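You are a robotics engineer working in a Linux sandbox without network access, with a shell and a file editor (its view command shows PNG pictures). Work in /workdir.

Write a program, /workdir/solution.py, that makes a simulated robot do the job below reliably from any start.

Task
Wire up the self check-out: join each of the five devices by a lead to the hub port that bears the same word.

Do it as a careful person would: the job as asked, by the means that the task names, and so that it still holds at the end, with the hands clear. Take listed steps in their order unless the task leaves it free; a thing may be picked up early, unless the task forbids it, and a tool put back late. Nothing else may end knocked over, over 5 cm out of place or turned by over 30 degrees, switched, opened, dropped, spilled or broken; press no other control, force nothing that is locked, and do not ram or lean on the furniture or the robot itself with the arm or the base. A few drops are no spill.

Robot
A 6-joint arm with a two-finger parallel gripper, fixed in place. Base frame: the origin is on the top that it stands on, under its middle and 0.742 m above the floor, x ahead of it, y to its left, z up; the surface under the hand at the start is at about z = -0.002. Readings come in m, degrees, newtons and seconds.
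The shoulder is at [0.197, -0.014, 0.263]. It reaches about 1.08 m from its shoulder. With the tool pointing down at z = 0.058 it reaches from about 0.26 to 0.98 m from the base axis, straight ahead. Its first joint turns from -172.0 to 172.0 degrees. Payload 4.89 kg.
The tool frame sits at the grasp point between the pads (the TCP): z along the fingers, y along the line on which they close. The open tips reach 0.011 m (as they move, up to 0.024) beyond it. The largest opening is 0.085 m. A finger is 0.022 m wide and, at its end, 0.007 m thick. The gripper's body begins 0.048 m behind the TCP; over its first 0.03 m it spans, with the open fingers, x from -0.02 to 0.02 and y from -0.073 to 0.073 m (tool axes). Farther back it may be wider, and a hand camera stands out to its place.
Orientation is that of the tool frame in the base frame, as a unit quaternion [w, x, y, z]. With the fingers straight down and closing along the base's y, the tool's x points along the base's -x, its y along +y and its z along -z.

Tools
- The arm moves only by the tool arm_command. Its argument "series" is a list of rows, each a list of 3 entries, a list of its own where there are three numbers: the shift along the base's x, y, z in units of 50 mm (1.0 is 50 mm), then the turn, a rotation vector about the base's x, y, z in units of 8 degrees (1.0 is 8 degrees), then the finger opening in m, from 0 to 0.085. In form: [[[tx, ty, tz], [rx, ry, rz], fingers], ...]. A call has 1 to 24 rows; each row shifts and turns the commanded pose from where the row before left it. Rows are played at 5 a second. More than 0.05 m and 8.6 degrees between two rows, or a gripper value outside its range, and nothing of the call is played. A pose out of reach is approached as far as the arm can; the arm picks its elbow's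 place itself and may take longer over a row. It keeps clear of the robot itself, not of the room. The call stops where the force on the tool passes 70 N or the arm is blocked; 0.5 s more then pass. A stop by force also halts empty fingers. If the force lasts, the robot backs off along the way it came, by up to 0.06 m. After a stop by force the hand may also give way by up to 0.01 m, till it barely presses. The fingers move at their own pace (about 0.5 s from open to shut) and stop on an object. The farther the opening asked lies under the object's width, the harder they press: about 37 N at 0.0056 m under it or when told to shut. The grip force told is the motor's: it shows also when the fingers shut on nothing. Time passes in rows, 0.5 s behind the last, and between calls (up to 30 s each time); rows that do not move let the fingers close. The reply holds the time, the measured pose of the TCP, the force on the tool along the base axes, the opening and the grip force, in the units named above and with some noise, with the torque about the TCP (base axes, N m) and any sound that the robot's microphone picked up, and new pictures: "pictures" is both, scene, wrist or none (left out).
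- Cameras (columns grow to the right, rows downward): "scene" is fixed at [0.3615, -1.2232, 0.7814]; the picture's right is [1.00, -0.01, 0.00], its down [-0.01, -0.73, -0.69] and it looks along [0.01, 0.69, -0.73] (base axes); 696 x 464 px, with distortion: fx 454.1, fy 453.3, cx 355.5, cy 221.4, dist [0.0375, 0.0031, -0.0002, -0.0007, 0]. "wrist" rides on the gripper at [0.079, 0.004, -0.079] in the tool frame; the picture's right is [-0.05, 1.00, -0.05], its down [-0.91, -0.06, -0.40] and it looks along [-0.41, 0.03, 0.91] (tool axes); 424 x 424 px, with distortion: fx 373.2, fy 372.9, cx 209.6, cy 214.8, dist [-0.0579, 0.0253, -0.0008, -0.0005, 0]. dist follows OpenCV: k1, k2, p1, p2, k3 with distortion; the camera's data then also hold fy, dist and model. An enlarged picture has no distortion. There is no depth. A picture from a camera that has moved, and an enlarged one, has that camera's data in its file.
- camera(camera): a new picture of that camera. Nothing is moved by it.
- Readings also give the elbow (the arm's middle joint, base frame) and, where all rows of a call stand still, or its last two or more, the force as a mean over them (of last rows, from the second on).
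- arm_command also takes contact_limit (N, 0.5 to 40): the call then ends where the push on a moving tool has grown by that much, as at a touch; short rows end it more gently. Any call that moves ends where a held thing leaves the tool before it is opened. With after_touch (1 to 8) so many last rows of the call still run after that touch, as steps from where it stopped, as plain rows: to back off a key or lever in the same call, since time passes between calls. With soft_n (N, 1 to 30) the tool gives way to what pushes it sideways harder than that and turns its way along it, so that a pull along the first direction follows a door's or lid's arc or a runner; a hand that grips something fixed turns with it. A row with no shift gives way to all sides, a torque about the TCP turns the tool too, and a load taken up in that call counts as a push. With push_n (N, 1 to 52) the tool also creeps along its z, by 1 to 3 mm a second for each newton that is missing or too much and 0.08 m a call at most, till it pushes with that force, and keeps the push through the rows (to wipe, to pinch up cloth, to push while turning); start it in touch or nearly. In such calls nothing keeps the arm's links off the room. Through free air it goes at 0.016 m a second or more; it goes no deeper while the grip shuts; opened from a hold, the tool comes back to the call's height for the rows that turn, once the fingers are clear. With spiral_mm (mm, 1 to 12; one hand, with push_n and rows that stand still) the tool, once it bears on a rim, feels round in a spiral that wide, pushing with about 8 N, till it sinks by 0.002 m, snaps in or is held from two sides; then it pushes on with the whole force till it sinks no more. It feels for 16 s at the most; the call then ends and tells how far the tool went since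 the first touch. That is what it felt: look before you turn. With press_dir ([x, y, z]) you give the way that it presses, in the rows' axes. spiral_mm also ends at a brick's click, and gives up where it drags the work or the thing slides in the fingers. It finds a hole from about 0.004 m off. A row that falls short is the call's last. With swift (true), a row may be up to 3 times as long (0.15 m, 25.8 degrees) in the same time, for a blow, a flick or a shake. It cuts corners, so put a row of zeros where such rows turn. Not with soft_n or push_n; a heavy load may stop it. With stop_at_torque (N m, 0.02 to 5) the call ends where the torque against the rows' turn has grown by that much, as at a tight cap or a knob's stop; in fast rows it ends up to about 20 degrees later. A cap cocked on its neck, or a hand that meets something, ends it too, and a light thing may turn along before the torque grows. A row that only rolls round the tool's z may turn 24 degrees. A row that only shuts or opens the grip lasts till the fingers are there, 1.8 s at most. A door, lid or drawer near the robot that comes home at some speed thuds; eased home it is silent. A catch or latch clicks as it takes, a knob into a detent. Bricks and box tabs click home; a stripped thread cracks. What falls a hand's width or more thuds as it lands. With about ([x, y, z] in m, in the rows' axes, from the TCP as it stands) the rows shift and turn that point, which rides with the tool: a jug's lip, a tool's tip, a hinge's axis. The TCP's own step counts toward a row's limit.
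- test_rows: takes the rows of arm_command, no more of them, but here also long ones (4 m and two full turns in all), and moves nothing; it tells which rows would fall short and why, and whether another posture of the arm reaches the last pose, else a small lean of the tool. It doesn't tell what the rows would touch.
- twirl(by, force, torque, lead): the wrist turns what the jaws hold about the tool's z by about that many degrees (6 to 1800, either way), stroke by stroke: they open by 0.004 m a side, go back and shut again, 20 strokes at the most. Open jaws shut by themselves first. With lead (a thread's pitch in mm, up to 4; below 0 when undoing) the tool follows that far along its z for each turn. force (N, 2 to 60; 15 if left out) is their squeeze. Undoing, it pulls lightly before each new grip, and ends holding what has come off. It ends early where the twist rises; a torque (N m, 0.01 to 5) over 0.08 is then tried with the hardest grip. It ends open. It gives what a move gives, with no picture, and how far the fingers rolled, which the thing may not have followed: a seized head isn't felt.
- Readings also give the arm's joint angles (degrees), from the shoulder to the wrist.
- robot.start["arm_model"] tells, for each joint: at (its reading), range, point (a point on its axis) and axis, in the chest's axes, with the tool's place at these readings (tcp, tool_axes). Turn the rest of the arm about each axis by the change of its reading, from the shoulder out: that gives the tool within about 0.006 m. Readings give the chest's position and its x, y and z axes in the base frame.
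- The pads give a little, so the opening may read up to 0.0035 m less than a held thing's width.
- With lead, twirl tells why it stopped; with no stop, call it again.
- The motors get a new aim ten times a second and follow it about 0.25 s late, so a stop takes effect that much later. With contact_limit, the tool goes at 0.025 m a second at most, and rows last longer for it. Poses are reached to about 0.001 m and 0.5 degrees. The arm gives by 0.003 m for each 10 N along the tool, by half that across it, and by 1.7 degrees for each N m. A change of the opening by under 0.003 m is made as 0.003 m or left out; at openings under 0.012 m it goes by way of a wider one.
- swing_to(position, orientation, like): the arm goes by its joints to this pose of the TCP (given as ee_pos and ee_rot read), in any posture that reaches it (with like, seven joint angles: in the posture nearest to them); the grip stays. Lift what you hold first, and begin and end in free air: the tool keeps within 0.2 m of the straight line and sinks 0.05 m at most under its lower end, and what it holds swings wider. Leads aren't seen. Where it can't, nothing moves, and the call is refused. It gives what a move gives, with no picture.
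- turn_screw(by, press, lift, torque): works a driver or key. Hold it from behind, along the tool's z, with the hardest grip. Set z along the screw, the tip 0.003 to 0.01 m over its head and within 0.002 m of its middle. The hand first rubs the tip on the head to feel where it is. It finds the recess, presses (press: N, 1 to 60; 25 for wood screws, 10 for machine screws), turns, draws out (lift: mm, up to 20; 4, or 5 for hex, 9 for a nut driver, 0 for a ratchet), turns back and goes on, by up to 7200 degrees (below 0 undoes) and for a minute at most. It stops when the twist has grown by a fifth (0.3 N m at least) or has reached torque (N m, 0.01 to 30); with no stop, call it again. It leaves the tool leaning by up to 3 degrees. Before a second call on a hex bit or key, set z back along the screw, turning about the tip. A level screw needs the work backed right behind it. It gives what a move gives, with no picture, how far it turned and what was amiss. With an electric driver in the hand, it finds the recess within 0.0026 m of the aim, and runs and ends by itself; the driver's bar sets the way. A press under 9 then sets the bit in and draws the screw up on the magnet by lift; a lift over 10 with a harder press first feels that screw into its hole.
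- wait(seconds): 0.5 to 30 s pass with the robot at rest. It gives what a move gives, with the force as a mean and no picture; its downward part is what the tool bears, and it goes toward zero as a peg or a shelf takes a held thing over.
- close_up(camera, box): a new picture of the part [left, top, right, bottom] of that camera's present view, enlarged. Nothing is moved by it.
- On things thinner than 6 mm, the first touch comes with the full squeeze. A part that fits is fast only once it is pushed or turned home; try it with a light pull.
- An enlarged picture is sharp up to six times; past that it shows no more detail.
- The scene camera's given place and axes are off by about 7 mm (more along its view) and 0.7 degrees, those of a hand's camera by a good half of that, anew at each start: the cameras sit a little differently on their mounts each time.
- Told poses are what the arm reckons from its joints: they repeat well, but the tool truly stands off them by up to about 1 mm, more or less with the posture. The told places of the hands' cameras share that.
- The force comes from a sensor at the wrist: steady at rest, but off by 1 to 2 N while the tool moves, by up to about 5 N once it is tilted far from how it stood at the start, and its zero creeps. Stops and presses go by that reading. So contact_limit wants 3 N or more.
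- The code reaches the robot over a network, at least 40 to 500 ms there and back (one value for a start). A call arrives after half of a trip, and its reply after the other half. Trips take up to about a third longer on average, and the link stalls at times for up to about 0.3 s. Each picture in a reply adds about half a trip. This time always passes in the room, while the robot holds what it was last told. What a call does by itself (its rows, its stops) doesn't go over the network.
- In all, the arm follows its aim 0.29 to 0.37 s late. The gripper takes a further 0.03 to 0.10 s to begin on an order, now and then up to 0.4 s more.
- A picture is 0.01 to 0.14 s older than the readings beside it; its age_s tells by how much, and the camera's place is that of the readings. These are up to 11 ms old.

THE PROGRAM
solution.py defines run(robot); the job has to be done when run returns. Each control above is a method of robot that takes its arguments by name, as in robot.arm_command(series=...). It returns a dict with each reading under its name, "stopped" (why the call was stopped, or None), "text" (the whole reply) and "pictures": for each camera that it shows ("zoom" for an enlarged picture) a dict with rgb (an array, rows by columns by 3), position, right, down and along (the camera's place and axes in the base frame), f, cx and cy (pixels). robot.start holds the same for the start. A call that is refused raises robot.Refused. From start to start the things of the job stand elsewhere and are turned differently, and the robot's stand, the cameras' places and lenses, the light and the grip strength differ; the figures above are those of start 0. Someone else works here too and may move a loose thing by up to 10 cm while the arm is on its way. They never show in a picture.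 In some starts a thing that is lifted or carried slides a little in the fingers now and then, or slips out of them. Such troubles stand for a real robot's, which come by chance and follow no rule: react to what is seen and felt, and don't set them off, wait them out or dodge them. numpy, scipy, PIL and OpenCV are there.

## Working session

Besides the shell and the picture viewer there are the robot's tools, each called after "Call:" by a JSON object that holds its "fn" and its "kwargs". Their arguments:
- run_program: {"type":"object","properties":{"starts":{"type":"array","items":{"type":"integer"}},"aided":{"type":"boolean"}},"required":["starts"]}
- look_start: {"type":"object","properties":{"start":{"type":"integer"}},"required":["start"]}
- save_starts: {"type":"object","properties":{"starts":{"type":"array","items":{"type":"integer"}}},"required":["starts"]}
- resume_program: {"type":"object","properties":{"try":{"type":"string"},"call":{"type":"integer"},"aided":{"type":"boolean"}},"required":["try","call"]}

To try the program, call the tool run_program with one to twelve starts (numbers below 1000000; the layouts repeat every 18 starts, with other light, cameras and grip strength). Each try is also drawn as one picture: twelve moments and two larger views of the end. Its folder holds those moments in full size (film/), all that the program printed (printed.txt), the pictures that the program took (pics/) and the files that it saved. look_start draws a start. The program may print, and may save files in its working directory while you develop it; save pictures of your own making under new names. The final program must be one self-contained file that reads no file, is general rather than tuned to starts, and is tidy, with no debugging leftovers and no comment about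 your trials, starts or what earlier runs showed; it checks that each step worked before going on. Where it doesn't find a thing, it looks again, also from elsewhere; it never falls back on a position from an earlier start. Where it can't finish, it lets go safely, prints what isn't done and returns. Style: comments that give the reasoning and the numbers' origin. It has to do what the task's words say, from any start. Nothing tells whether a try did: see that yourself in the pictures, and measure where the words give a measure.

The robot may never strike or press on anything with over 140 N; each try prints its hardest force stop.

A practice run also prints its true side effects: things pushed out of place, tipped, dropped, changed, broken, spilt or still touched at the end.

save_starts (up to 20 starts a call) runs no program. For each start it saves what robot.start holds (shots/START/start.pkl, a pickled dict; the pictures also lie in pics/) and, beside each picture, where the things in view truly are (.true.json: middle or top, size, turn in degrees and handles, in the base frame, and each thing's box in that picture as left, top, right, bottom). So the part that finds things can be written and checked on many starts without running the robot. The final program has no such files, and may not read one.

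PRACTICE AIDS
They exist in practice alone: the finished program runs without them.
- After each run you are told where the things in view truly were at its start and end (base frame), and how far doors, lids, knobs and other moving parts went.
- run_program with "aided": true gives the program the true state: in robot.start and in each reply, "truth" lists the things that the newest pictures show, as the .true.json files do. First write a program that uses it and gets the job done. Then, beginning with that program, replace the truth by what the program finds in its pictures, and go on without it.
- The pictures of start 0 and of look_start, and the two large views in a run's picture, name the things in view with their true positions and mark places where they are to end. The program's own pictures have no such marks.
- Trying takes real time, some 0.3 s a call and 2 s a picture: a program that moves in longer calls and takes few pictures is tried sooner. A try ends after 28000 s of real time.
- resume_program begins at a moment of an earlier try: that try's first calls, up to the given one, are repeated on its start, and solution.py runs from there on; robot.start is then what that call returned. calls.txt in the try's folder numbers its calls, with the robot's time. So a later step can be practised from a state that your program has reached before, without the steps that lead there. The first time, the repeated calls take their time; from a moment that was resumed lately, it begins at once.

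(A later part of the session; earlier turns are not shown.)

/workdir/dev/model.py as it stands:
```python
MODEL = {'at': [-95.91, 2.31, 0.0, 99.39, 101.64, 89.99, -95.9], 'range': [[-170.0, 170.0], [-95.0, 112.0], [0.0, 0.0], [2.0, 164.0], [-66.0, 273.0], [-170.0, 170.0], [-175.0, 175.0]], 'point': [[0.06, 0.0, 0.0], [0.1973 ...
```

```bash
cd /workdir && cat dev/log.py dev/state.py v/hv.py v/lk.py v/lib.py
```

```text
import pickle, time, traceback
class Logged:
    def __init__(s,robot):
        s._r=robot; s.start=robot.start; s.Refused=robot.Refused; s.log=[]; s.n=0; s.npic=len(robot.start['pictures']); s.tag=''
        s.log.append(dict(call=0,name='start',tag='',out=s._strip(robot.start)))
    def _strip(s,o):
        o=dict(o); o['pictures']={c:{k:v for k,v in p.items() if k!='rgb'} for c,p in o.get('pictures',{}).items()}; return o
    def __getattr__(s,name):
        def f(**k):
            o=getattr(s._r,name)(**k); s.n+=1
            e=dict(call=s.n,name=name,args=k,tag=s.tag,out=s._strip(o))
            for c,p in o.get('pictures',{}).items():
                e['pic']=s.npic; s.npic+=1
            s.log.append(e); s.last=o
            return o
        return f
    def mark(s,tag,**k):
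        s.tag=tag; s.log.append(dict(call=s.n,name='mark',tag=tag,data=k))
    def save(s): pickle.dump(s.log,open('log.pkl','wb'))
import sys,pickle
L=pickle.load(open(f'/workdir/runs/{sys.argv[1]}/log.pkl','rb'))
S=[e for e in L if e['name']=='mark' and e['tag']=='state']
if len(sys.argv)>2: S=[e for e in S if e['call']<=int(sys.argv[2])]
print('state at call',S[-1]['call'],file=sys.stderr)
print('STATE =',S[-1]['data']['state'])
exec(open('/workdir/v/lib.py').read())
def run_arm(run):
    L=load(run); S=[e for e in L if e['name']=='mark' and e['tag']=='state'][0]['data']['state']
    if 'arm_model' not in L[0]['out']:
        d={}; exec(open('/workdir/dev/model.py').read(),d); L[0]['out']['arm_model']=d['MODEL']
    arm=Arm(Rep(L)); arm.correction=Pose(S['cp'],S['cR']); arm.kin.table=S['table']; arm.kin.row=Pose(S['hp'],S['hR'])
    ports=[Pose(p,S['hR']) for k,p in S['ports']]; sc=np.linalg.norm(ports[2].p-ports[6].p)/0.192
    return L,arm,ports,sc
def marked_views(run,tag='view'):
    L,arm,ports,sc=run_arm(run)
    for i,e in enumerate(L):
        if e['name']=='mark' and e['tag']==tag:
            yield e,hview(arm,L,L[i+1]),Lead(e['data']['lead'],sc),Pose(*e['data']['P']),L[i+1]['out'].get('truth',[]),arm
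if __name__=='__main__' and sys.argv[0].endswith('hv.py'):
    lo,hi=int(sys.argv[2]),int(sys.argv[3]); ims=[]
    for e,v,lead,P,T,arm in marked_views(sys.argv[1]):
        if lo<=e['call']<=hi and (len(sys.argv)<5 or e['data']['held']):
            im=draw(v,lead,P); cv2.putText(im,str(e['call']),(5,20),0,0.7,(255,255,255),2); ims.append(im)
    save(ims,4,sc=0.75)
exec(open('/workdir/v/hv.py').read())
L,arm,ports,sc=run_arm(sys.argv[1]); row=arm.kin.row; lo,hi=int(sys.argv[2]),int(sys.argv[3])
names=[n for n in LEADS for _ in (0,1)]; last=None; ims=[]
for i,e in enumerate(L):
    if not lo<=e['call']<=hi: continue
    if e['name']=='mark' and 'state' in e['data']:
        s=' '.join(n[:3]+(':in' if st else ':-' if p is None else '%s'%np.r_[row.into(p[0])[:2]*1000,heading_of(row.R.T@np.array(p[1])[:,0])].round().astype(int).tolist()).replace(' ','') for n,(p,st,t) in zip(names,e['data']['state']['ends']))
        if s!=last: print(e['call'],e['tag'],s)
        last=s
    if 'pic' in e and e['tag']=='look':
        im=hview(arm,L,e).rgb.astype(np.uint8).copy(); cv2.putText(im,str(e['call']),(5,25),0,0.9,(255,255,255),2); ims.append(im)
if ims: save(ims,6,sc=0.5)
import pickle,glob,os,sys,time
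for _f in sorted(glob.glob('/workdir/src/*.py')): exec(compile(open(_f).read(),_f,'exec'))
def load(run,rgb=True):
    d='/workdir/runs/'+run
    L=pickle.load(open(d+'/log.pkl','rb'))
    fs=sorted(glob.glob(d+'/pics/*.png'),key=lambda f:(int(os.path.basename(f).split('_')[0]),f))
    n=sum('pic' in e for e in L); off=len(fs)-n
    k=0
    for e in L:
        if 'pic' in e: e['file']=fs[off+k]; k+=1
    return L
def view(e,corr=None):
    p=dict(list(e['out']['pictures'].values())[0]); p['rgb']=cv2.imread(e['file'])[...,::-1]
    return View(p,corr or Pose())
def save(ims,n,f='v/a.png',sc=1):
    ims=[np.dstack([i]*3) if i.ndim==2 else i for i in ims]
    H=max(i.shape[0] for i in ims)+2;W=max(i.shape[1] for i in ims)+2
    m=np.zeros(((len(ims)+n-1)//n*H,n*W,3),np.uint8)
    for k,i in enumerate(ims): m[k//n*H:k//n*H+i.shape[0],k%n*W:k%n*W+i.shape[1]]=np.clip(i,0,255)
    if sc!=1: m=cv2.resize(m,None,fx=sc,fy=sc,interpolation=cv2.INTER_AREA)
    cv2.imwrite('/workdir/'+f,m[...,::-1])
np.set_printoptions(suppress=True,linewidth=200,precision=3)
def survey_run(i): return os.path.basename(sorted(glob.glob(f'/workdir/runs/009_start{i}')+glob.glob(f'/workdir/runs/010_start{i}'))[0])
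def state_of(L): return [e for e in L if e['name']=='mark' and e['tag']=='state'][-1]
class Rep:
    def __init__(s,L): s.start=L[0]['out']; s.L=L
    def camera(s,camera):
        e=[e for e in s.L if 'pic' in e and 'wrist' in e['out']['pictures']][0]; p=dict(e['out']['pictures']['wrist']); p['rgb']=cv2.imread(e['file']); return {'pictures':{'wrist':p}}
KIND={'grey':'usb','black':'usb','blue':'network','yellow':'network','red':'jack'}
DIM={'usb':np.array((9,17,10.5,48))*MM,'network':np.array((12.5,15.5,12.5,52))*MM,'jack':np.array((13.5,11.5,11.5,53))*MM}
def world(i):
    L=load(survey_run(i)); S=state_of(L)['data']['state']; arm=Arm(Rep(L))
    arm.correction=Pose(S['cp'],S['cR']); arm.kin.table=S['table']; arm.kin.row=Pose(S['hp'],S['hR'])
    ports=[(k,Pose(p,S['hR'])) for k,p in S['ports']]
    sc=np.linalg.norm(ports[2][1].p-ports[6][1].p)/0.192
    PP=[Port(k,p.p) for k,p in ports]; arm.kin.housings=housings([(PP[a],PP[b]) for a,b in ((2,1),(3,0),(4,9),(5,8),(6,7))],arm.kin.row)
    T={}
    for x in L:
        for t in x.get('out',{}).get('truth',[]):
            if 'plug' in t['name']: T[(t['name'],)+tuple(np.round(t['centre'],3))]=t
    U=[]
    for t in T.values():
        if not any(u['name']==t['name'] and np.linalg.norm(np.subtract(u['centre'],t['centre']))<0.005 for u in U): U.append(t)
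    return L,arm,ports,sc,U
def tplug(arm,t,sc):
    d=DIM[KIND[t['name'].split()[0]]]*sc
    return level_pose([*t['centre'][:2],arm.kin.table+d[2]/2],t['yaw']+90)@Pose([d[3]/2-d[0],0,0])
def hview(arm,L,e):
    k=[i for i,x in enumerate(L) if x is e][0]
    while 'ee_pos' not in L[k].get('out',{}): k-=1
    arm.note(L[k]['out'])
    p=dict(list(e['out']['pictures'].values())[0]); p['rgb']=cv2.imread(e['file'])[...,::-1]
    return arm.hand_view(p)
def draw(v,lead,P,im=None,col=(255,0,255)):
    im=v.rgb.astype(np.uint8).copy() if im is None else im
    for p in v.project(P.out(lead.outline(P.into(v.pose.p))[0])): cv2.circle(im,(int(p[0]*16),int(p[1]*16)),20,col,-1,cv2.LINE_AA,4)
    return im
def tpl(arm,t,lead): return level_pose([*t['centre'][:2],arm.kin.table+lead.height/2],t['yaw']+90)@Pose([(lead.body+lead.relief-lead.nose)/2,0,0])
def diff(A,B): D=A.inverse()@B; return np.r_[D.p*1000,np.degrees(to_rotvec(D.R))]
```

Call:
{"fn": "run_program", "kwargs": {"starts": [18,21,22,27,28,33], "aided": true}}

```text
start 18: the program ran to its end; ended at 820 s after 545 calls; force stops 0; side effects: none; picture: runs/020_start18/film.png
truly, at the start (base frame, m): grey lead middle [0.33, -0.25, 0.001]; grey plug middle [0.395, -0.307, 0.004], turned -95.0 degrees; grey plug middle [0.392, -0.221, 0.004], turned -117.0 degrees; black lead middle [0.248, -0.232, 0.001]; black plug middle [0.327, -0.394, 0.004], turned -102.0 degrees; black plug middle [0.397, -0.094, 0.004], turned -88.0 degrees; yellow lead middle [0.33, -0.689, 0.001]; yellow plug middle [0.438, -0.431, 0.004], turned -58.0 degrees; yellow plug middle [0.489, -0.922, 0.004], turned -98.0 degrees; blue lead middle [0.349, -0.699, 0.002]; blue plug middle [0.347, -0.53, 0.004], turned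 -48.0 degrees; blue plug middle [0.49, -0.728, 0.004], turned -36.0 degrees; red lead middle [0.408, -0.613, 0.001]; red plug middle [0.434, -0.546, 0.004], turned -58.0 degrees; red plug middle [0.465, -0.594, 0.004], turned -25.0 degrees
truly, at the end (base frame, m): grey lead middle [0.399, -0.298, 0.032]; grey plug middle [0.475, -0.344, 0.038], turned -78.0 degrees; grey plug middle [0.449, -0.226, 0.038], turned -78.0 degrees; black lead middle [0.347, -0.264, 0.011]; black plug middle [0.42, -0.089, 0.037], turned -78.0 degrees; yellow lead middle [0.402, -0.663, 0.01]; yellow plug middle [0.585, -0.846, 0.038], turned -78.0 degrees; blue lead middle [0.439, -0.627, 0.015]; blue plug middle [0.507, -0.482, 0.038], turned -77.0 degrees; blue plug middle [0.562, -0.731, 0.038], turned -78.0 degrees; red lead middle [0.471, -0.591, 0.033]; red plug middle [0.517, -0.528, 0.038], turned -78.0 degrees; red plug middle [0.539, -0.629, 0.038], turned -78.0 degrees
..................................................................................................
...................................................................................................
...................................................................................................
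...................................................................................................
...................................................................................................
...................................................................................................
...................................................................................................
...................................................................................................
...................................................................................................
...................................................................................................
...................................................................................................
...................................................................................................
...................................................................................................
...................................................................................................
...................................................................................................
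...................................................................................................
...................................................................................................
...................................................................................................
...................................................................................................
...................................................................................................
...................................................................................................
...................................................................................................
...................................................................................................
...................................................................................................
...................................................................................................

start 21: the program ran to its end; ended at 1113 s after 828 calls; force stops 0; side effects: none; picture: runs/020_start21/film.png
truly, at the start (base frame, m): grey lead middle [0.706, -0.464, -0.006]; grey plug middle [0.629, -0.464, -0.003], turned 121.0 degrees; grey plug middle [0.66, -0.518, -0.003], turned 99.0 degrees; black lead middle [0.715, -0.395, -0.006]; black plug middle [0.549, -0.464, -0.003], turned 150.0 degrees; black plug middle [0.807, -0.545, -0.003], turned 158.0 degrees; yellow lead middle [0.312, -0.27, -0.006]; yellow plug middle [0.495, -0.438, -0.002], turned 160.0 degrees; yellow plug middle [0.097, -0.332, -0.002], turned -172.0 degrees; blue lead middle [0.34, -0.263, -0.004]; blue plug middle [0.452, -0.37, -0.002], turned -172.0 degrees;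 blue plug middle [0.209, -0.363, -0.002], turned 169.0 degrees; red lead middle [0.316, -0.324, -0.006]; red plug middle [0.364, -0.386, -0.003], turned -179.0 degrees; red plug middle [0.276, -0.382, -0.003], turned -170.0 degrees
truly, at the end (base frame, m): grey lead middle [0.622, -0.502, 0.029]; grey plug middle [0.549, -0.552, 0.033], turned 163.0 degrees; grey plug middle [0.664, -0.579, 0.032], turned 167.0 degrees; black lead middle [0.707, -0.43, 0.001]; black plug middle [0.549, -0.464, -0.003], turned 150.0 degrees; black plug middle [0.8, -0.611, 0.032], turned 167.0 degrees; yellow lead middle [0.253, -0.391, 0.006]; yellow plug middle [0.529, -0.535, -0.002], turned -129.0 degrees; yellow plug middle [0.045, -0.436, 0.032], turned 167.0 degrees; blue lead middle [0.308, -0.4, 0.008]; blue plug middle [0.407, -0.521, 0.032], turned 168.0 degrees; blue plug middle [0.16, -0.464, 0.032], turned 167.0 degrees; red lead middle [0.324, -0.441, 0.025]; red plug middle [0.36, -0.511, 0.032], turned 167.0 degrees; red plug middle [0.261, -0.487, 0.032], turned 167.0 degrees
..................................................................................................
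...................................................................................................
...................................................................................................
...................................................................................................
...................................................................................................
...................................................................................................
...................................................................................................
...................................................................................................
...................................................................................................
...................................................................................................
...................................................................................................
...................................................................................................
...................................................................................................
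...................................................................................................
...................................................................................................
...................................................................................................
...................................................................................................
...................................................................................................
...................................................................................................
...................................................................................................
...................................................................................................
...................................................................................................
...................................................................................................
...................................................................................................
...................................................................................................

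start 22: the program ran to its end; ended at 723 s after 560 calls; force stops 0; side effects: none; picture: runs/020_start22/film.png
truly, at the start (base frame, m): grey lead middle [0.744, -0.429, -0.006]; grey plug middle [0.659, -0.456, -0.003], turned 150.0 degrees; grey plug middle [0.75, -0.499, -0.003], turned 122.0 degrees; black lead middle [0.744, -0.295, -0.005]; black plug middle [0.551, -0.363, -0.003], turned 162.0 degrees; black plug middle [0.896, -0.424, -0.003], turned 174.0 degrees; yellow lead middle [0.408, -0.276, -0.006]; yellow plug middle [0.559, -0.43, -0.003], turned 158.0 degrees; yellow plug middle [0.147, -0.263, -0.003], turned 132.0 degrees; blue lead middle [0.298, -0.364, -0.006]; blue plug middle [0.434, -0.447, -0.003], turned -172.0 degrees; blue plug middle [0.223, -0.464, -0.003], turned -126.0 degrees; red lead middle [0.353, -0.353, -0.006]; red plug middle [0.402, -0.405, -0.003], turned 175.0 degrees; red plug middle [0.325, -0.414, -0.003], turned -152.0 degrees
truly, at the end (base frame, m): grey lead middle [0.672, -0.485, 0.025]; grey plug middle [0.602, -0.538, 0.031], turned 171.0 degrees; grey plug middle [0.722, -0.559, 0.031], turned 170.0 degrees; black lead middle [0.73, -0.45, 0.006]; black plug middle [0.556, -0.53, 0.031], turned 170.0 degrees; black plug middle [0.86, -0.583, 0.03], turned 170.0 degrees; yellow lead middle [0.337, -0.349, 0.003]; yellow plug middle [0.51, -0.524, 0.031], turned 170.0 degrees; yellow plug middle [0.096, -0.451, 0.031], turned 170.0 degrees; blue lead middle [0.362, -0.399, 0.008]; blue plug middle [0.464, -0.516, 0.031], turned 170.0 degrees; blue plug middle [0.212, -0.473, 0.031], turned 170.0 degrees; red lead middle [0.377, -0.442, 0.025]; red plug middle [0.418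, -0.508, 0.03], turned 170.0 degrees; red plug middle [0.315, -0.49, 0.03], turned 170.0 degrees
..................................................................................................
...................................................................................................
...................................................................................................
...................................................................................................
...................................................................................................
...................................................................................................
...................................................................................................
...................................................................................................
...................................................................................................
...................................................................................................
...................................................................................................
...................................................................................................
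...................................................................................................
...................................................................................................
...................................................................................................
...................................................................................................
...................................................................................................
...................................................................................................
...................................................................................................
...................................................................................................
...................................................................................................
...................................................................................................
...................................................................................................
...................................................................................................
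...................................................................................................

start 27: the program ran to its end; ended at 793 s after 659 calls; force stops 0; side effects: none; picture: runs/020_start27/film.png
truly, at the start (base frame, m): grey lead middle [0.218, -0.328, -0.004]; grey plug middle [0.289, -0.348, -0.001], turned -55.0 degrees; grey plug middle [0.265, -0.254, -0.001], turned -72.0 degrees; black lead middle [0.146, -0.224, -0.004]; black plug middle [0.214, -0.425, -0.001], turned -113.0 degrees; black plug middle [0.262, -0.085, -0.001], turned -124.0 degrees; yellow lead middle [0.092, -0.71, -0.004]; yellow plug middle [0.225, -0.503, 0.0], turned -89.0 degrees; yellow plug middle [0.244, -0.966, 0.0], turned -122.0 degrees; blue lead middle [0.085, -0.693, -0.004]; blue plug middle [0.176, -0.575, 0.0], turned -83.0 degrees; blue plug middle [0.186, -0.731, 0.0], turned -43.0 degrees; red lead middle [0.194, -0.649, -0.004]; red plug middle [0.252, -0.598, 0.0], turned -88.0 degrees; red plug middle [0.255, -0.696, 0.0], turned -88.0 degrees
truly, at the end (base frame, m): grey lead middle [0.227, -0.322, 0.018]; black lead middle [0.134, -0.351, 0.004]; black plug middle [0.211, -0.276, 0.013], turned -130.0 degrees; yellow lead middle [0.153, -0.695, 0.006]; yellow plug middle [0.294, -0.477, 0.034], turned -89.0 degrees; yellow plug middle [0.301, -0.897, 0.034], turned -89.0 degrees; blue lead middle [0.201, -0.654, 0.01]; blue plug middle [0.294, -0.525, 0.034], turned -89.0 degrees; blue plug middle [0.299, -0.779, 0.034], turned -89.0 degrees; red lead middle [0.238, -0.625, 0.029]; red plug middle [0.296, -0.572, 0.034], turned -89.0 degrees; red plug middle [0.297, -0.675, 0.034], turned -89.0 degrees
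..................................................................................................
...................................................................................................
...................................................................................................
...................................................................................................
...................................................................................................
...................................................................................................
...................................................................................................
...................................................................................................
...................................................................................................
...................................................................................................
...................................................................................................
...................................................................................................
...................................................................................................
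...................................................................................................
...................................................................................................
...................................................................................................
...................................................................................................
...................................................................................................
...................................................................................................
...................................................................................................
...................................................................................................
...................................................................................................
...................................................................................................
...................................................................................................
...................................................................................................

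start 28: the program ran to its end; ended at 753 s after 644 calls; force stops 0; side effects: none; picture: runs/020_start28/film.png
truly, at the start (base frame, m): grey lead middle [0.769, -0.269, -0.007]; grey plug middle [0.744, -0.356, -0.004], turned -171.0 degrees; grey plug middle [0.807, -0.313, -0.004], turned 168.0 degrees; black lead middle [0.701, -0.298, -0.006]; black plug middle [0.622, -0.43, -0.004], turned -114.0 degrees; black plug middle [0.917, -0.307, -0.004], turned -145.0 degrees; yellow lead middle [0.386, -0.234, -0.007]; yellow plug middle [0.59, -0.369, -0.003], turned 159.0 degrees; yellow plug middle [0.086, -0.329, -0.003], turned 133.0 degrees; blue lead middle [0.403, -0.268, -0.007]; blue plug middle [0.482, -0.342, -0.003], turned 127.0 degrees; blue plug middle [0.272, -0.378, -0.003], turned 174.0 degrees; red lead middle [0.398, -0.291, -0.007]; red plug middle [0.447, -0.335, -0.004], turned -176.0 degrees; red plug middle [0.367, -0.368, -0.004], turned -180.0 degrees
truly, at the end (base frame, m): grey lead middle [0.699, -0.365, 0.027]; grey plug middle [0.64, -0.429, 0.031], turned -179.0 degrees; grey plug middle [0.761, -0.429, 0.03], turned -178.0 degrees; black lead middle [0.745, -0.32, 0.005]; black plug middle [0.593, -0.43, 0.03], turned -180.0 degrees; black plug middle [0.902, -0.428, 0.029], turned -180.0 degrees; yellow lead middle [0.341, -0.289, 0.002]; yellow plug middle [0.547, -0.432, 0.03], turned -180.0 degrees; yellow plug middle [0.127, -0.435, 0.03], turned -180.0 degrees; blue lead middle [0.366, -0.336, 0.007]; blue plug middle [0.5, -0.432, 0.03], turned -180.0 degrees; blue plug middle [0.245, -0.435, 0.03], turned -179.0 degrees; red lead middle [0.4, -0.375, 0.026]; red plug middle [0.453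, -0.433, 0.03], turned -179.0 degrees; red plug middle [0.349, -0.433, 0.03], turned -179.0 degrees
..................................................................................................
...................................................................................................
...................................................................................................
...................................................................................................
...................................................................................................
...................................................................................................
...................................................................................................
...................................................................................................
...................................................................................................
...................................................................................................
...................................................................................................
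...................................................................................................
...................................................................................................
...................................................................................................
...................................................................................................
...................................................................................................
...................................................................................................
...................................................................................................
...................................................................................................
...................................................................................................
...................................................................................................
...................................................................................................
...................................................................................................
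...................................................................................................
...................................................................................................

start 33: the program ran to its end; ended at 1080 s after 627 calls; force stops 0; side effects: none; picture: runs/020_start33/film.png
truly, at the start (base frame, m): grey lead middle [0.15, -0.372, -0.002]; grey plug middle [0.164, -0.45, -0.001], turned -124.0 degrees; grey plug middle [0.253, -0.345, -0.001], turned -85.0 degrees; black lead middle [0.175, -0.301, -0.001]; black plug middle [0.351, -0.435, -0.001], turned -95.0 degrees; black plug middle [0.208, -0.137, -0.001], turned -99.0 degrees; yellow lead middle [0.217, -0.696, -0.004]; yellow plug middle [0.326, -0.453, 0.0], turned -90.0 degrees; yellow plug middle [0.373, -0.871, 0.0], turned -86.0 degrees; blue lead middle [0.306, -0.675, -0.004]; blue plug middle [0.401, -0.559, 0.0], turned -88.0 degrees; blue plug middle [0.424, -0.77, 0.0], turned -80.0 degrees; red lead middle [0.298, -0.679, -0.004]; red plug middle [0.354, -0.646, 0.0], turned -112.0 degrees; red plug middle [0.355, -0.703, 0.0], turned -58.0 degrees
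truly, at the end (base frame, m): grey lead middle [0.305, -0.318, 0.03]; grey plug middle [0.379, -0.365, 0.035], turned -81.0 degrees; grey plug middle [0.36, -0.25, 0.035], turned -80.0 degrees; black lead middle [0.255, -0.294, 0.013]; black plug middle [0.388, -0.414, 0.035], turned -81.0 degrees; black plug middle [0.337, -0.112, 0.034], turned -80.0 degrees; yellow lead middle [0.303, -0.708, 0.006]; yellow plug middle [0.398, -0.462, 0.035], turned -81.0 degrees; yellow plug middle [0.467, -0.876, 0.035], turned -81.0 degrees; blue lead middle [0.33, -0.652, 0.011]; blue plug middle [0.405, -0.51, 0.035], turned -80.0 degrees; blue plug middle [0.448, -0.76, 0.035], turned -81.0 degrees; red lead middle [0.363, -0.617, 0.029]; red plug middle [0.414, -0.558, 0.035], turned -81.0 degrees; red plug middle [0.431, -0.657, 0.035], turned -81.0 degrees
..................................................................................................
...................................................................................................
...................................................................................................
...................................................................................................
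...................................................................................................
...................................................................................................
...................................................................................................
...................................................................................................
...................................................................................................
...................................................................................................
...................................................................................................
...................................................................................................
...................................................................................................
...................................................................................................
...................................................................................................
...................................................................................................
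...................................................................................................
...................................................................................................
...................................................................................................
...................................................................................................
...................................................................................................
...................................................................................................
...................................................................................................
...................................................................................................
...................................................................................................
```

```bash
cd /workdir; for s in 18 21; do echo "#### $s"; grep -v '^\.\.\.' runs/020_start$s/printed.txt | cut -c1-230; done
```

```text
#### 18
== [122] 9 yellow (35, 0, 0, -15) o8 post 1 at [-111.  -59.  -20.] -> [-100.  -19.  -25.]
  took [-0.1 -0.2  0.   0.4  0.3 -0. ] w 15.1/15.2 gf 26.5 moved [-0.1  0.4 -0.2]
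== [138] 9 yellow (45, 0) o8 post 1 at [-97. -16. -12.] FIX
  took [ 0.4  0.4 -0.1  0.2  0.   0.5] w 15.1/15.2 gf 27.0 moved [0.  0.4 0.5]
  hand [-0.2  0.3  0.5 -0.  -2.7  0.1] q 0.82 w 15.1 T [ 0.6 -0.6 -0.9] y-0 t90
  push  -10.8:2 -9.3:3(2,-1) -8.6:5(2,0) -6.9:3 -6.4:6 -5.6:9 | yz [ 0.5 -0. ]
  hand [ 0.9 -0.1 -0.3 -0.   0.5 -0.3] q 0.92 w 18.7 T [ 0.5  1.1 -0.2] y0 t90
  push  -9.8:3 -8.8:4 -7.2:3 -6.3:5 -5.6:7 -5.2:9 -4.7:11(3,0) -4.2:12 -0.7:9* -0.0:11 | yz [-0.3 -0.5]
  gap -0.0 T [ 0.1  0.8 -0.6] y-0 t90
== [200] 2 grey (25, 0) o8 post 1 at [-70.  48. -18.] 
  took [ 0.1  0.  -0.6  0.1  0.2  0.4] w 16.9/17.1 gf 26.9 moved [-0.   0.   0.2]
  hand [-0.7 -0.1 -0.2  0.  -1.1  0. ] q 0.82 w 16.9 T [ 1.   0.8 -0.1] y-1 t90
  push  -7.0:2 -6.0:5 -5.2:7 -4.5:9 -3.0:8 -1.5:9 -0.3:9* -0.2:16 | yz [-0.2 -0.1]
  gap -0.8 T [ 0.6  0.1 -0.2] y-0 t91
== [232] 1 grey (25, 0) o8 post 1 at [-41.  14.  21.] 
  took [ 0.5 -0.1  0.3 -0.1 -0.2  0.3] w 16.9/17.1 gf 26.3 moved [-0.  -0.   0.1]
  hand [-0.6  0.1  0.2  0.  -1.8 -0.1] q 0.84 w 16.9 T [ 1.2  0.4 -1. ] y-0 t90
  push  -8.7:1 -7.4:5(1,4) -7.0:7(1,2) -7.1:9 -5.9:13(0,2) -5.1:15(0,2) -3.3:15 -1.7:12* -0.4:15 | yz [0.1 0.5]
  gap -0.9 T [0.  0.5 0.3] y-0 t91
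== [267] 6 red (25, 0) o8 post 1 at [-86.   4.  19.] 
  took [ 0.2 -0.2  0.  -0.   0.3  0.2] w 11.2/11.2 gf 26.7 moved [-0.  -0.1  0. ]
  hand [-0.1  0.  -0.2 -0.   0.2  0. ] q 0.00 w 11.2 T [ 0.1  0.3 -1.2] y0 t90
  push  -11.1:2 -10.7:3 -9.7:5 -8.9:7 -6.7:6 -6.2:8 -5.9:11 -4.9:14 -4.5:15(2,3) -3.9:18 -0.5:14* -0.2:17 | yz [-0.3  0.3]
  gap -0.3 T [ 0.1  0.3 -0.4] y-0 t90
== [308] 7 red (25, 0) o8 post 1 at [-16.  17.   1.] 
  took [-0.3 -0.5 -0.2  0.2  0.2 -0.2] w 11.2/11.2 gf 26.8 moved [0.  0.1 0.6]
  hand [-0.3  0.  -0.5 -0.   0.6  0. ] q 0.00 w 11.2 T [ 0.4  1.  -1. ] y-0 t90
  push  -11.2:2 -9.9:4 -9.4:6 -7.1:5 -6.9:7 -6.3:10 -5.7:12(2,0) -5.1:15(3,1) -4.9:17 -4.3:20 -1.5:16* -0.3:18 | yz [-0.5  0.1]
  gap -0.1 T [ 0.9  0.5 -0.3] y-0 t91
== [348] 5 blue (25, 0) o8 post 1 at [-168.   -8.   31.] 
  took [-0.2 -0.3  0.2 -0.1  0.2 -0.1] w 15.1/15.2 gf 26.3 moved [-0.   0.4  0.1]
  hand [-0.6 -0.  -0.5  0.  -0.  -0. ] q 0.90 w 15.1 T [ 1.1  0.5 -0.5] y-0 t90
  push  -11.4:2 -10.1:4 -9.1:6 -7.6:4 -7.0:6 -6.3:9(0,3) -5.3:12 -5.2:14 -3.0:11 -1.9:13(-0,2)* -0.6:14 | yz [-0.4  0.1]
  gap -0.3 T [ 0.5  0.2 -0.2] y1 t91
== [385] 8 blue (25, 0) o8 post 1 at [-63.  19.  16.] 
  took [-0.1 -0.   0.3  0.2 -0.1 -0.2] w 15.1/15.2 gf 27.0 moved [-0.  0.  0.]
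  hand [-0.4  0.  -0.4 -0.   0.1  0. ] q 0.78 w 15.1 T [ 0.3  0.4 -1. ] y1 t90
  push  -9.8:4 -8.9:5 -8.7:7 -6.4:7 -5.8:8 -5.3:12 -5.2:14 -4.0:13 -0.7:10* 0.2:13(3,1) | yz [-0.1 -0.2]
  gap -0.4 T [ 1.1 -0.  -0.6] y-0 t90
== [422] 3 black (25, 0) o8 post 1 at [-156.   23.  -24.] 
  took [-0.4 -1.   0.3 -0.1 -0.2 -0.2] w 16.9/17.1 gf 26.6 moved [-0.  -0.3 -0.6]
  hand [-0.6  0.  -0.9  0.   1.1 -0. ] q 0.29 w 16.9 T [ 0.6  1.2 -0.7] y-0 t90
  push  -8.2:1 -7.8:4 -6.8:5 -6.4:9 -5.3:11 -4.8:13 -2.9:12 -1.5:13 0.2:13* 0.3:16(3,1) | yz [-0.8  0.1]
  gap -0.8 T [ 0.4  0.4 -0.1] y-0 t91
== [456] 0 black (15, 0) o8 post 1 at [-23.  -3.  -5.] 
  took [-0.1  0.3 -0.6  0.2 -0.2 -0.3] w 17.3/17.1 gf 26.4 moved [-0.   0.5  0.2]
  hand [-0.8 -0.3 -0.8  0.   0.6  0.1] q 0.93 w 17.3 T [ 0.2  0.7 -0.8] y-0 t90
  push  -7.9:2(0,4) -7.1:5 -5.3:5(2,1) -4.1:6(0,-5) -4.1:14 -3.7:17(0,3) -1.8:16 -0.5:15(2,2)* 0.4:18 | yz [ 0.1 -1.6]
  gap 0.7 T [ 0.3  0.5 -0.9] y-0 t94
== [492] 4 yellow (25, 0) o8 post 1 at [-62.  16.   8.] 
  took [-0.5  0.4  0.8  0.  -0.   0.1] w 15.1/15.2 gf 27.2 moved [-0.   0.1  0.1]
  hand [-0.8  0.  -0.7 -0.  -0.1  0. ] q 0.90 w 15.1 T [ 1.5 -0.2 -0.5] y-0 t90
  push  -11.1:1 -10.1:3(3,2) -9.5:5(2,1) -7.6:3 -6.7:6 -6.1:9(2,1) -5.3:11 -3.9:11(2,1) -2.7:13 -0.8:12* -0.7:17 | yz [0.2 0.6]
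  gap -0.5 T [ 0.5  0.  -0.2] y-0 t90
  gap -0.8 T [ 0.3  0.5 -0.9] y-0 t94
  gap -0.5 T [0.  0.5 0.3] y-0 t91
  gap -0.3 T [ 0.6  0.1 -0.2] y-0 t91
  gap None T [ 0.4  0.4 -0.1] y-0 t91
  gap -0.4 T [ 0.5  0.  -0.2] y-0 t90
  gap -0.3 T [ 0.5  0.2 -0.2] y1 t91
  gap -0.5 T [ 0.1  0.3 -0.4] y-0 t90
  gap -0.9 T [ 0.9  0.5 -0.3] y-0 t91
  gap -0.6 T [ 1.1 -0.  -0.6] y-0 t90
  gap -0.1 T [ 0.1  0.8 -0.6] y-0 t90

#### 21
== [180] 9 yellow (-5, 0, 0, 0) o8 post 1 at [-114.   32.   21.] -> [-100.   52.    0.]
  took [-0.4  0.1 -0.8  0.4  0.  -0.5] w 15.1/15.4 gf 44.0 moved [-0.2  0.   0. ]
== [195] 9 yellow (5, 0) o8 post 1 at [-98.  56.  19.] FIX
  took [ 0.2  0.6  0.1  0.  -0.   0.2] w 15.1/15.4 gf 43.9 moved [-0.1 -0.   0.1]
  hand [-0.6 -0.3 -0.2  0.   0.1  0.1] q 0.89 w 15.1 T [-0.5  0.2 -0.4] y0 t90
  push  -11.6:1 -10.8:3 -9.8:5 -7.9:4 -7.1:7 -6.5:9 -5.9:12(-2,2) -5.4:14(-2,3) | yz [0.5 0.5]
  hand [ 1.2 -0.1 -0.1  0.   0.6 -0.2] q 0.90 w 19.2 T [-0.9  0.6  0.1] y0 t90
  push  -10.6:3 -9.7:5 -8.8:7 -6.7:6 -6.3:8 -5.5:10 -5.0:13 -3.8:15 -3.8:19 0.1:10* 0.1:15(-2,1) | yz [0.1 0.1]
  gap -1.0 T [-1.1  1.1  0.2] y0 t90
== [258] 6 red (25, 0) o8 post 1 at [-122.  -40.   20.] 
  took [-0.   0.5  0.5 -0.3 -0.2 -0.1] w 11.6/11.4 gf 43.7 moved [-0.1 -0.3  0.1]
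  hand [-0.4 -0.1 -0.5 -0.   0.7  0. ] q 0.86 w 11.6 T [-0.5 -0.3 -0.2] y0 t90
  push  -12.3:2 -11.5:4 -10.3:8 -8.4:5 -7.3:8 -7.0:10 -6.4:12(-1,2) -5.9:15(-2,2) -5.6:18(-0,3) -4.9:20 -1.3:14(0,2)* -1.1:18 | yz [0.4 0.5]
  gap -0.2 T [-1.4  0.9  0.4] y0 t90
== [301] 7 red (25, 0) o8 post 1 at [-152.  -40.  -96.] 
  took [-0.2 -0.4 -2.   0.   0.2 -0.2] w 11.6/11.4 gf 43.3 moved [0.  0.3 0.4]
  hand [-0.3  0.3 -0.6  0.   0.7 -0.1] q 0.93 w 11.6 T [-1.4  0.8 -0.2] y0 t89
  push  -9.6:4 -9.1:6 -7.1:6 -6.4:7 -5.7:10 -5.0:13(-0,2) -4.6:16(-1,3) -4.0:18(-1,3) -3.6:20 -1.1:17 0.5:18* 0.5:21 | yz [-0.1 -0. ]
  gap -0.6 T [-1.2  0.9  0.2] y0 t90
== [344] 2 grey (25, 0) o8 post 1 at [-110.   48.  -45.] 
  took [ 0.5 -0.6 -0.7  0.1  0.3  0.1] w 17.2/17.5 gf 43.9 moved [-0.   0.4 -0.1]
  hand [-0.5  0.5 -0.1 -0.  -1.3 -0.1] q 0.93 w 17.2 T [-0.3  0.8  0. ] y-0 t90
  push  -8.6:2 -7.8:4 -7.5:6 -6.3:9 -5.4:11(-2,2) -3.7:9 -2.3:10* -1.0:10 | yz [0.4 0.8]
  gap -0.3 T [-2.1  0.8  0.1] y0 t89
== [378] 1 grey (25, 0) o8 post 1 at [-42. -21.  10.] 
  took [ 0.2 -0.2 -0.3  0.3 -0.2 -0.1] w 17.2/17.5 gf 43.7 moved [-0.  -0.2 -0. ]
  hand [-0.3  0.1  0.1 -0.  -0.9 -0. ] q 0.63 w 17.2 T [-1.1  1.   0.1] y0 t90
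  push  -7.0:3 -6.0:5 -5.2:7 -4.4:9 -3.6:9 -1.8:9 -0.7:9* -0.1:12 | yz [-0. -0.]
  gap 0.3 T [-1.8  0.9 -0.3] y0 t90
== [416] 5 blue (25, 0) o8 post 1 at [-141.   56.   32.] 
  took [ 0.3  0.5 -0.6 -0.2  0.1  0. ] w 15.6/15.4 gf 43.7 moved [-0.1 -0.1  0. ]
  hand [ 0.3 -0.2  1.3 -0.  -3.   0.1] q 0.75 w 15.6 T [-2.1  0.   0.1] y-1 t93
  push  -10.9:2 -10.0:3 -9.9:7 -9.9:12 | yz [ 0.7 -0.2]
  push  -11.4:1 -11.1:7(3,1) -11.1:9(3,2) | yz [0.9 1.4]
  push  -13.6:5 -13.6:8(-1,3) | yz [-0.4 -2.1]
  hand [-1.5 -0.3 -0.5 -0.  -1.2  0.1] q 0.94 w 15.6 T [ 0.2  0.6 -1. ] y-1 t93
  push  -13.6:6(-1,2) -12.6:6(-4,4) -12.6:12(-4,4) -12.6:15(-4,4) | yz [0.7 0.8]
  push  -14.9:3 -14.9:9 -15.0:12 | yz [-1.9 -0.2]
  push  -12.7:3 -12.6:5 -12.5:11(-2,-0) | yz [0.7 0.8]
  hand [ 0.4  0.   0.5 -0.  -1.  -0.1] q 0.94 w 15.6 T [ 0.   0.4 -1.5] y-1 t92
  push  -14.4:3 -14.4:6 -14.4:11(-2,3) | yz [-1.6  1.8]
  push  -14.8:3 -14.7:6 -14.7:12(-3,2) | yz [ 1.8 -2.6]
  push  -14.5:3 -14.3:9(-2,2) -14.4:12(-2,2) | yz [-2.  -1.3]
  hand [-0.  -0.1 -0.  -0.  -0.2  0. ] q 0.93 w 15.6 T [ 0.8  0.8 -1. ] y-1 t91
  push  -11.6:4 -11.7:6 -11.6:12 | yz [0.3 2.3]
  push  -14.7:3 -14.7:9 -14.7:11(-2,2) | yz [ 0.  -3.6]
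  push  -14.4:1 -14.8:6 -14.8:11 | yz [ 3.4 -0.1]
  hand [-0.2  0.  -0.6 -0.   1.1 -0. ] q 0.94 w 15.6 T [ 0.8  0.1 -1.7] y-1 t89
  push  -14.6:3 -14.6:6 -14.6:11(1,2) | yz [-2.9 -0.1]
the blue lead at the hub: the plug does not go into its port
== [588] 0 black (25, 0) o8 post 1 at [-67. -11.  -9.] 
  took [1.  0.2 0.6 0.2 0.  0.4] w 17.2/17.5 gf 43.8 moved [-0.  -0.2  0.2]
  hand [-0.4  0.1 -0.5  0.   0.4 -0.1] q 0.93 w 17.2 T [-1.3  0.3  0.1] y0 t90
  push  -8.6:2 -7.6:3 -6.6:5 -6.3:7 -6.3:10(-2,0) -4.6:11(-2,0) -4.6:13(-2,1) -3.2:14(-3,1) -0.3:11* -0.2:15(-3,1) | yz [0.5 0.2]
  gap -0.2 T [-2.4  0.6  0. ] y0 t91
== [624] 5 blue (25, 0) o8 post 1 at [-24.  -3.  -0.] 
  took [ 0.3 -0.1 -0.2 -0.2 -0.1  0.1] w 15.1/15.4 gf 43.4 moved [-0.1  0.3  0.1]
  hand [-0.5 -0.  -0.1  0.  -0.8 -0. ] q 0.94 w 15.1 T [-0.9  0.8  0.1] y-0 t90
  push  -10.9:2(0,2) -9.7:3(-0,3) -9.0:4 -7.4:5 -6.5:7 -5.6:9(-0,2) -4.8:9(-0,3) -2.9:9 -1.6:10* -1.1:12 | yz [-0.   0.8]
  gap -0.8 T [-2.   0.7  0.3] y0 t89
== [659] 8 blue (30, 0) o8 post 1 at [-182.  -57.  -59.] 
  took [-0.1 -0.2  0.6  0.2  0.2 -0.1] w 15.1/15.4 gf 43.9 moved [-0.1  0.2  0.1]
  hand [-0.2 -0.  -0.1  0.  -0.3 -0. ] q 0.85 w 15.6 T [-0.4  0.5 -0.3] y0 t90
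  push  -11.9:1(-0,3) -11.0:3(1,2) -10.0:4 -8.2:3 -7.2:5 -6.6:7(2,2) -6.1:9(-0,2) -5.0:11(-0,3) -4.7:14 -1.3:9* -0.8:14 | yz [-0.  1.]
  gap -1.4 T [-1.3  1.5  0.6] y0 t90
== [695] 4 yellow (35, 0, 0, -15) o5 post 1 at [-22.  85.  67.] -> [-40.   5.  25.]
  took [ 0.2  0.2 -0.2  0.2 -0.2 -0.3] w 15.6/15.4 gf 43.7 moved [-0.   0.3  0.4]
the yellow lead at the hub: something holds the plug back
== [713] 4 yellow (30, 0, 0, -15) o5 post 1 at [-21.  84.  63.] -> [-40.   4.  25.]
the yellow lead at the hub: a finger came down on something
== [726] 4 yellow (30, 0, 0, -15) o3 post 1 at [-21.  85.  63.] -> [-40.   5.  25.]
the yellow lead at the hub: a finger came down on something
== [739] 4 yellow (30, 0, 0, -15) o5 post 1 at [-22.  86.  64.] -> [-40.   6.  25.]
  took [-0.3 -0.2 -0.8  0.1  0.1  0.4] w 15.6/15.4 gf 43.7 moved [-0.  -0.1  0.1]
the yellow lead at the hub: something holds the plug back
== [757] 4 yellow (25, 0, 0, -15) o3 post 1 at [-22.  86.  63.] -> [-40.   6.  25.]
the yellow lead at the hub: a finger came down on something
== [770] 4 yellow (25, 0, 0, -15) o5 post 1 at [-23.  87.  64.] -> [-40.   7.  25.]
  took [ 0.1  0.4 -4.2 -0.1  0.3  0.1] w 15.6/15.4 gf 43.5 moved [-0.1 -0.1  0. ]
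the yellow lead at the hub: something holds the plug back
== [789] 4 yellow (25, 0, 0, -15) o3 post 1 at [-22.  86.  64.] -> [-40.   6.  25.]
the yellow lead at the hub: a finger came down on something
== [802] 4 yellow (25, 0, 0, -15) o3 post 1 at [-22.  86.  64.] -> [-40.   6.  25.]
the yellow lead at the hub: a finger came down on something
  gap -0.4 T [-2.4  0.6  0. ] y0 t91
  gap 0.2 T [-1.8  0.9 -0.3] y0 t90
  gap None T [-2.3  1.7  1.1] y-4 t87
  gap 0.6 T [-2.   0.7  0.3] y1 t90
  gap 0.2 T [-1.4  0.9  0.4] y0 t90
  gap -0.4 T [-1.2  0.9  0.2] y0 t90
  gap 0.2 T [-1.3  1.5  0.6] y0 t90
  gap 0.3 T [-1.1  1.1  0.2] y0 t90
```

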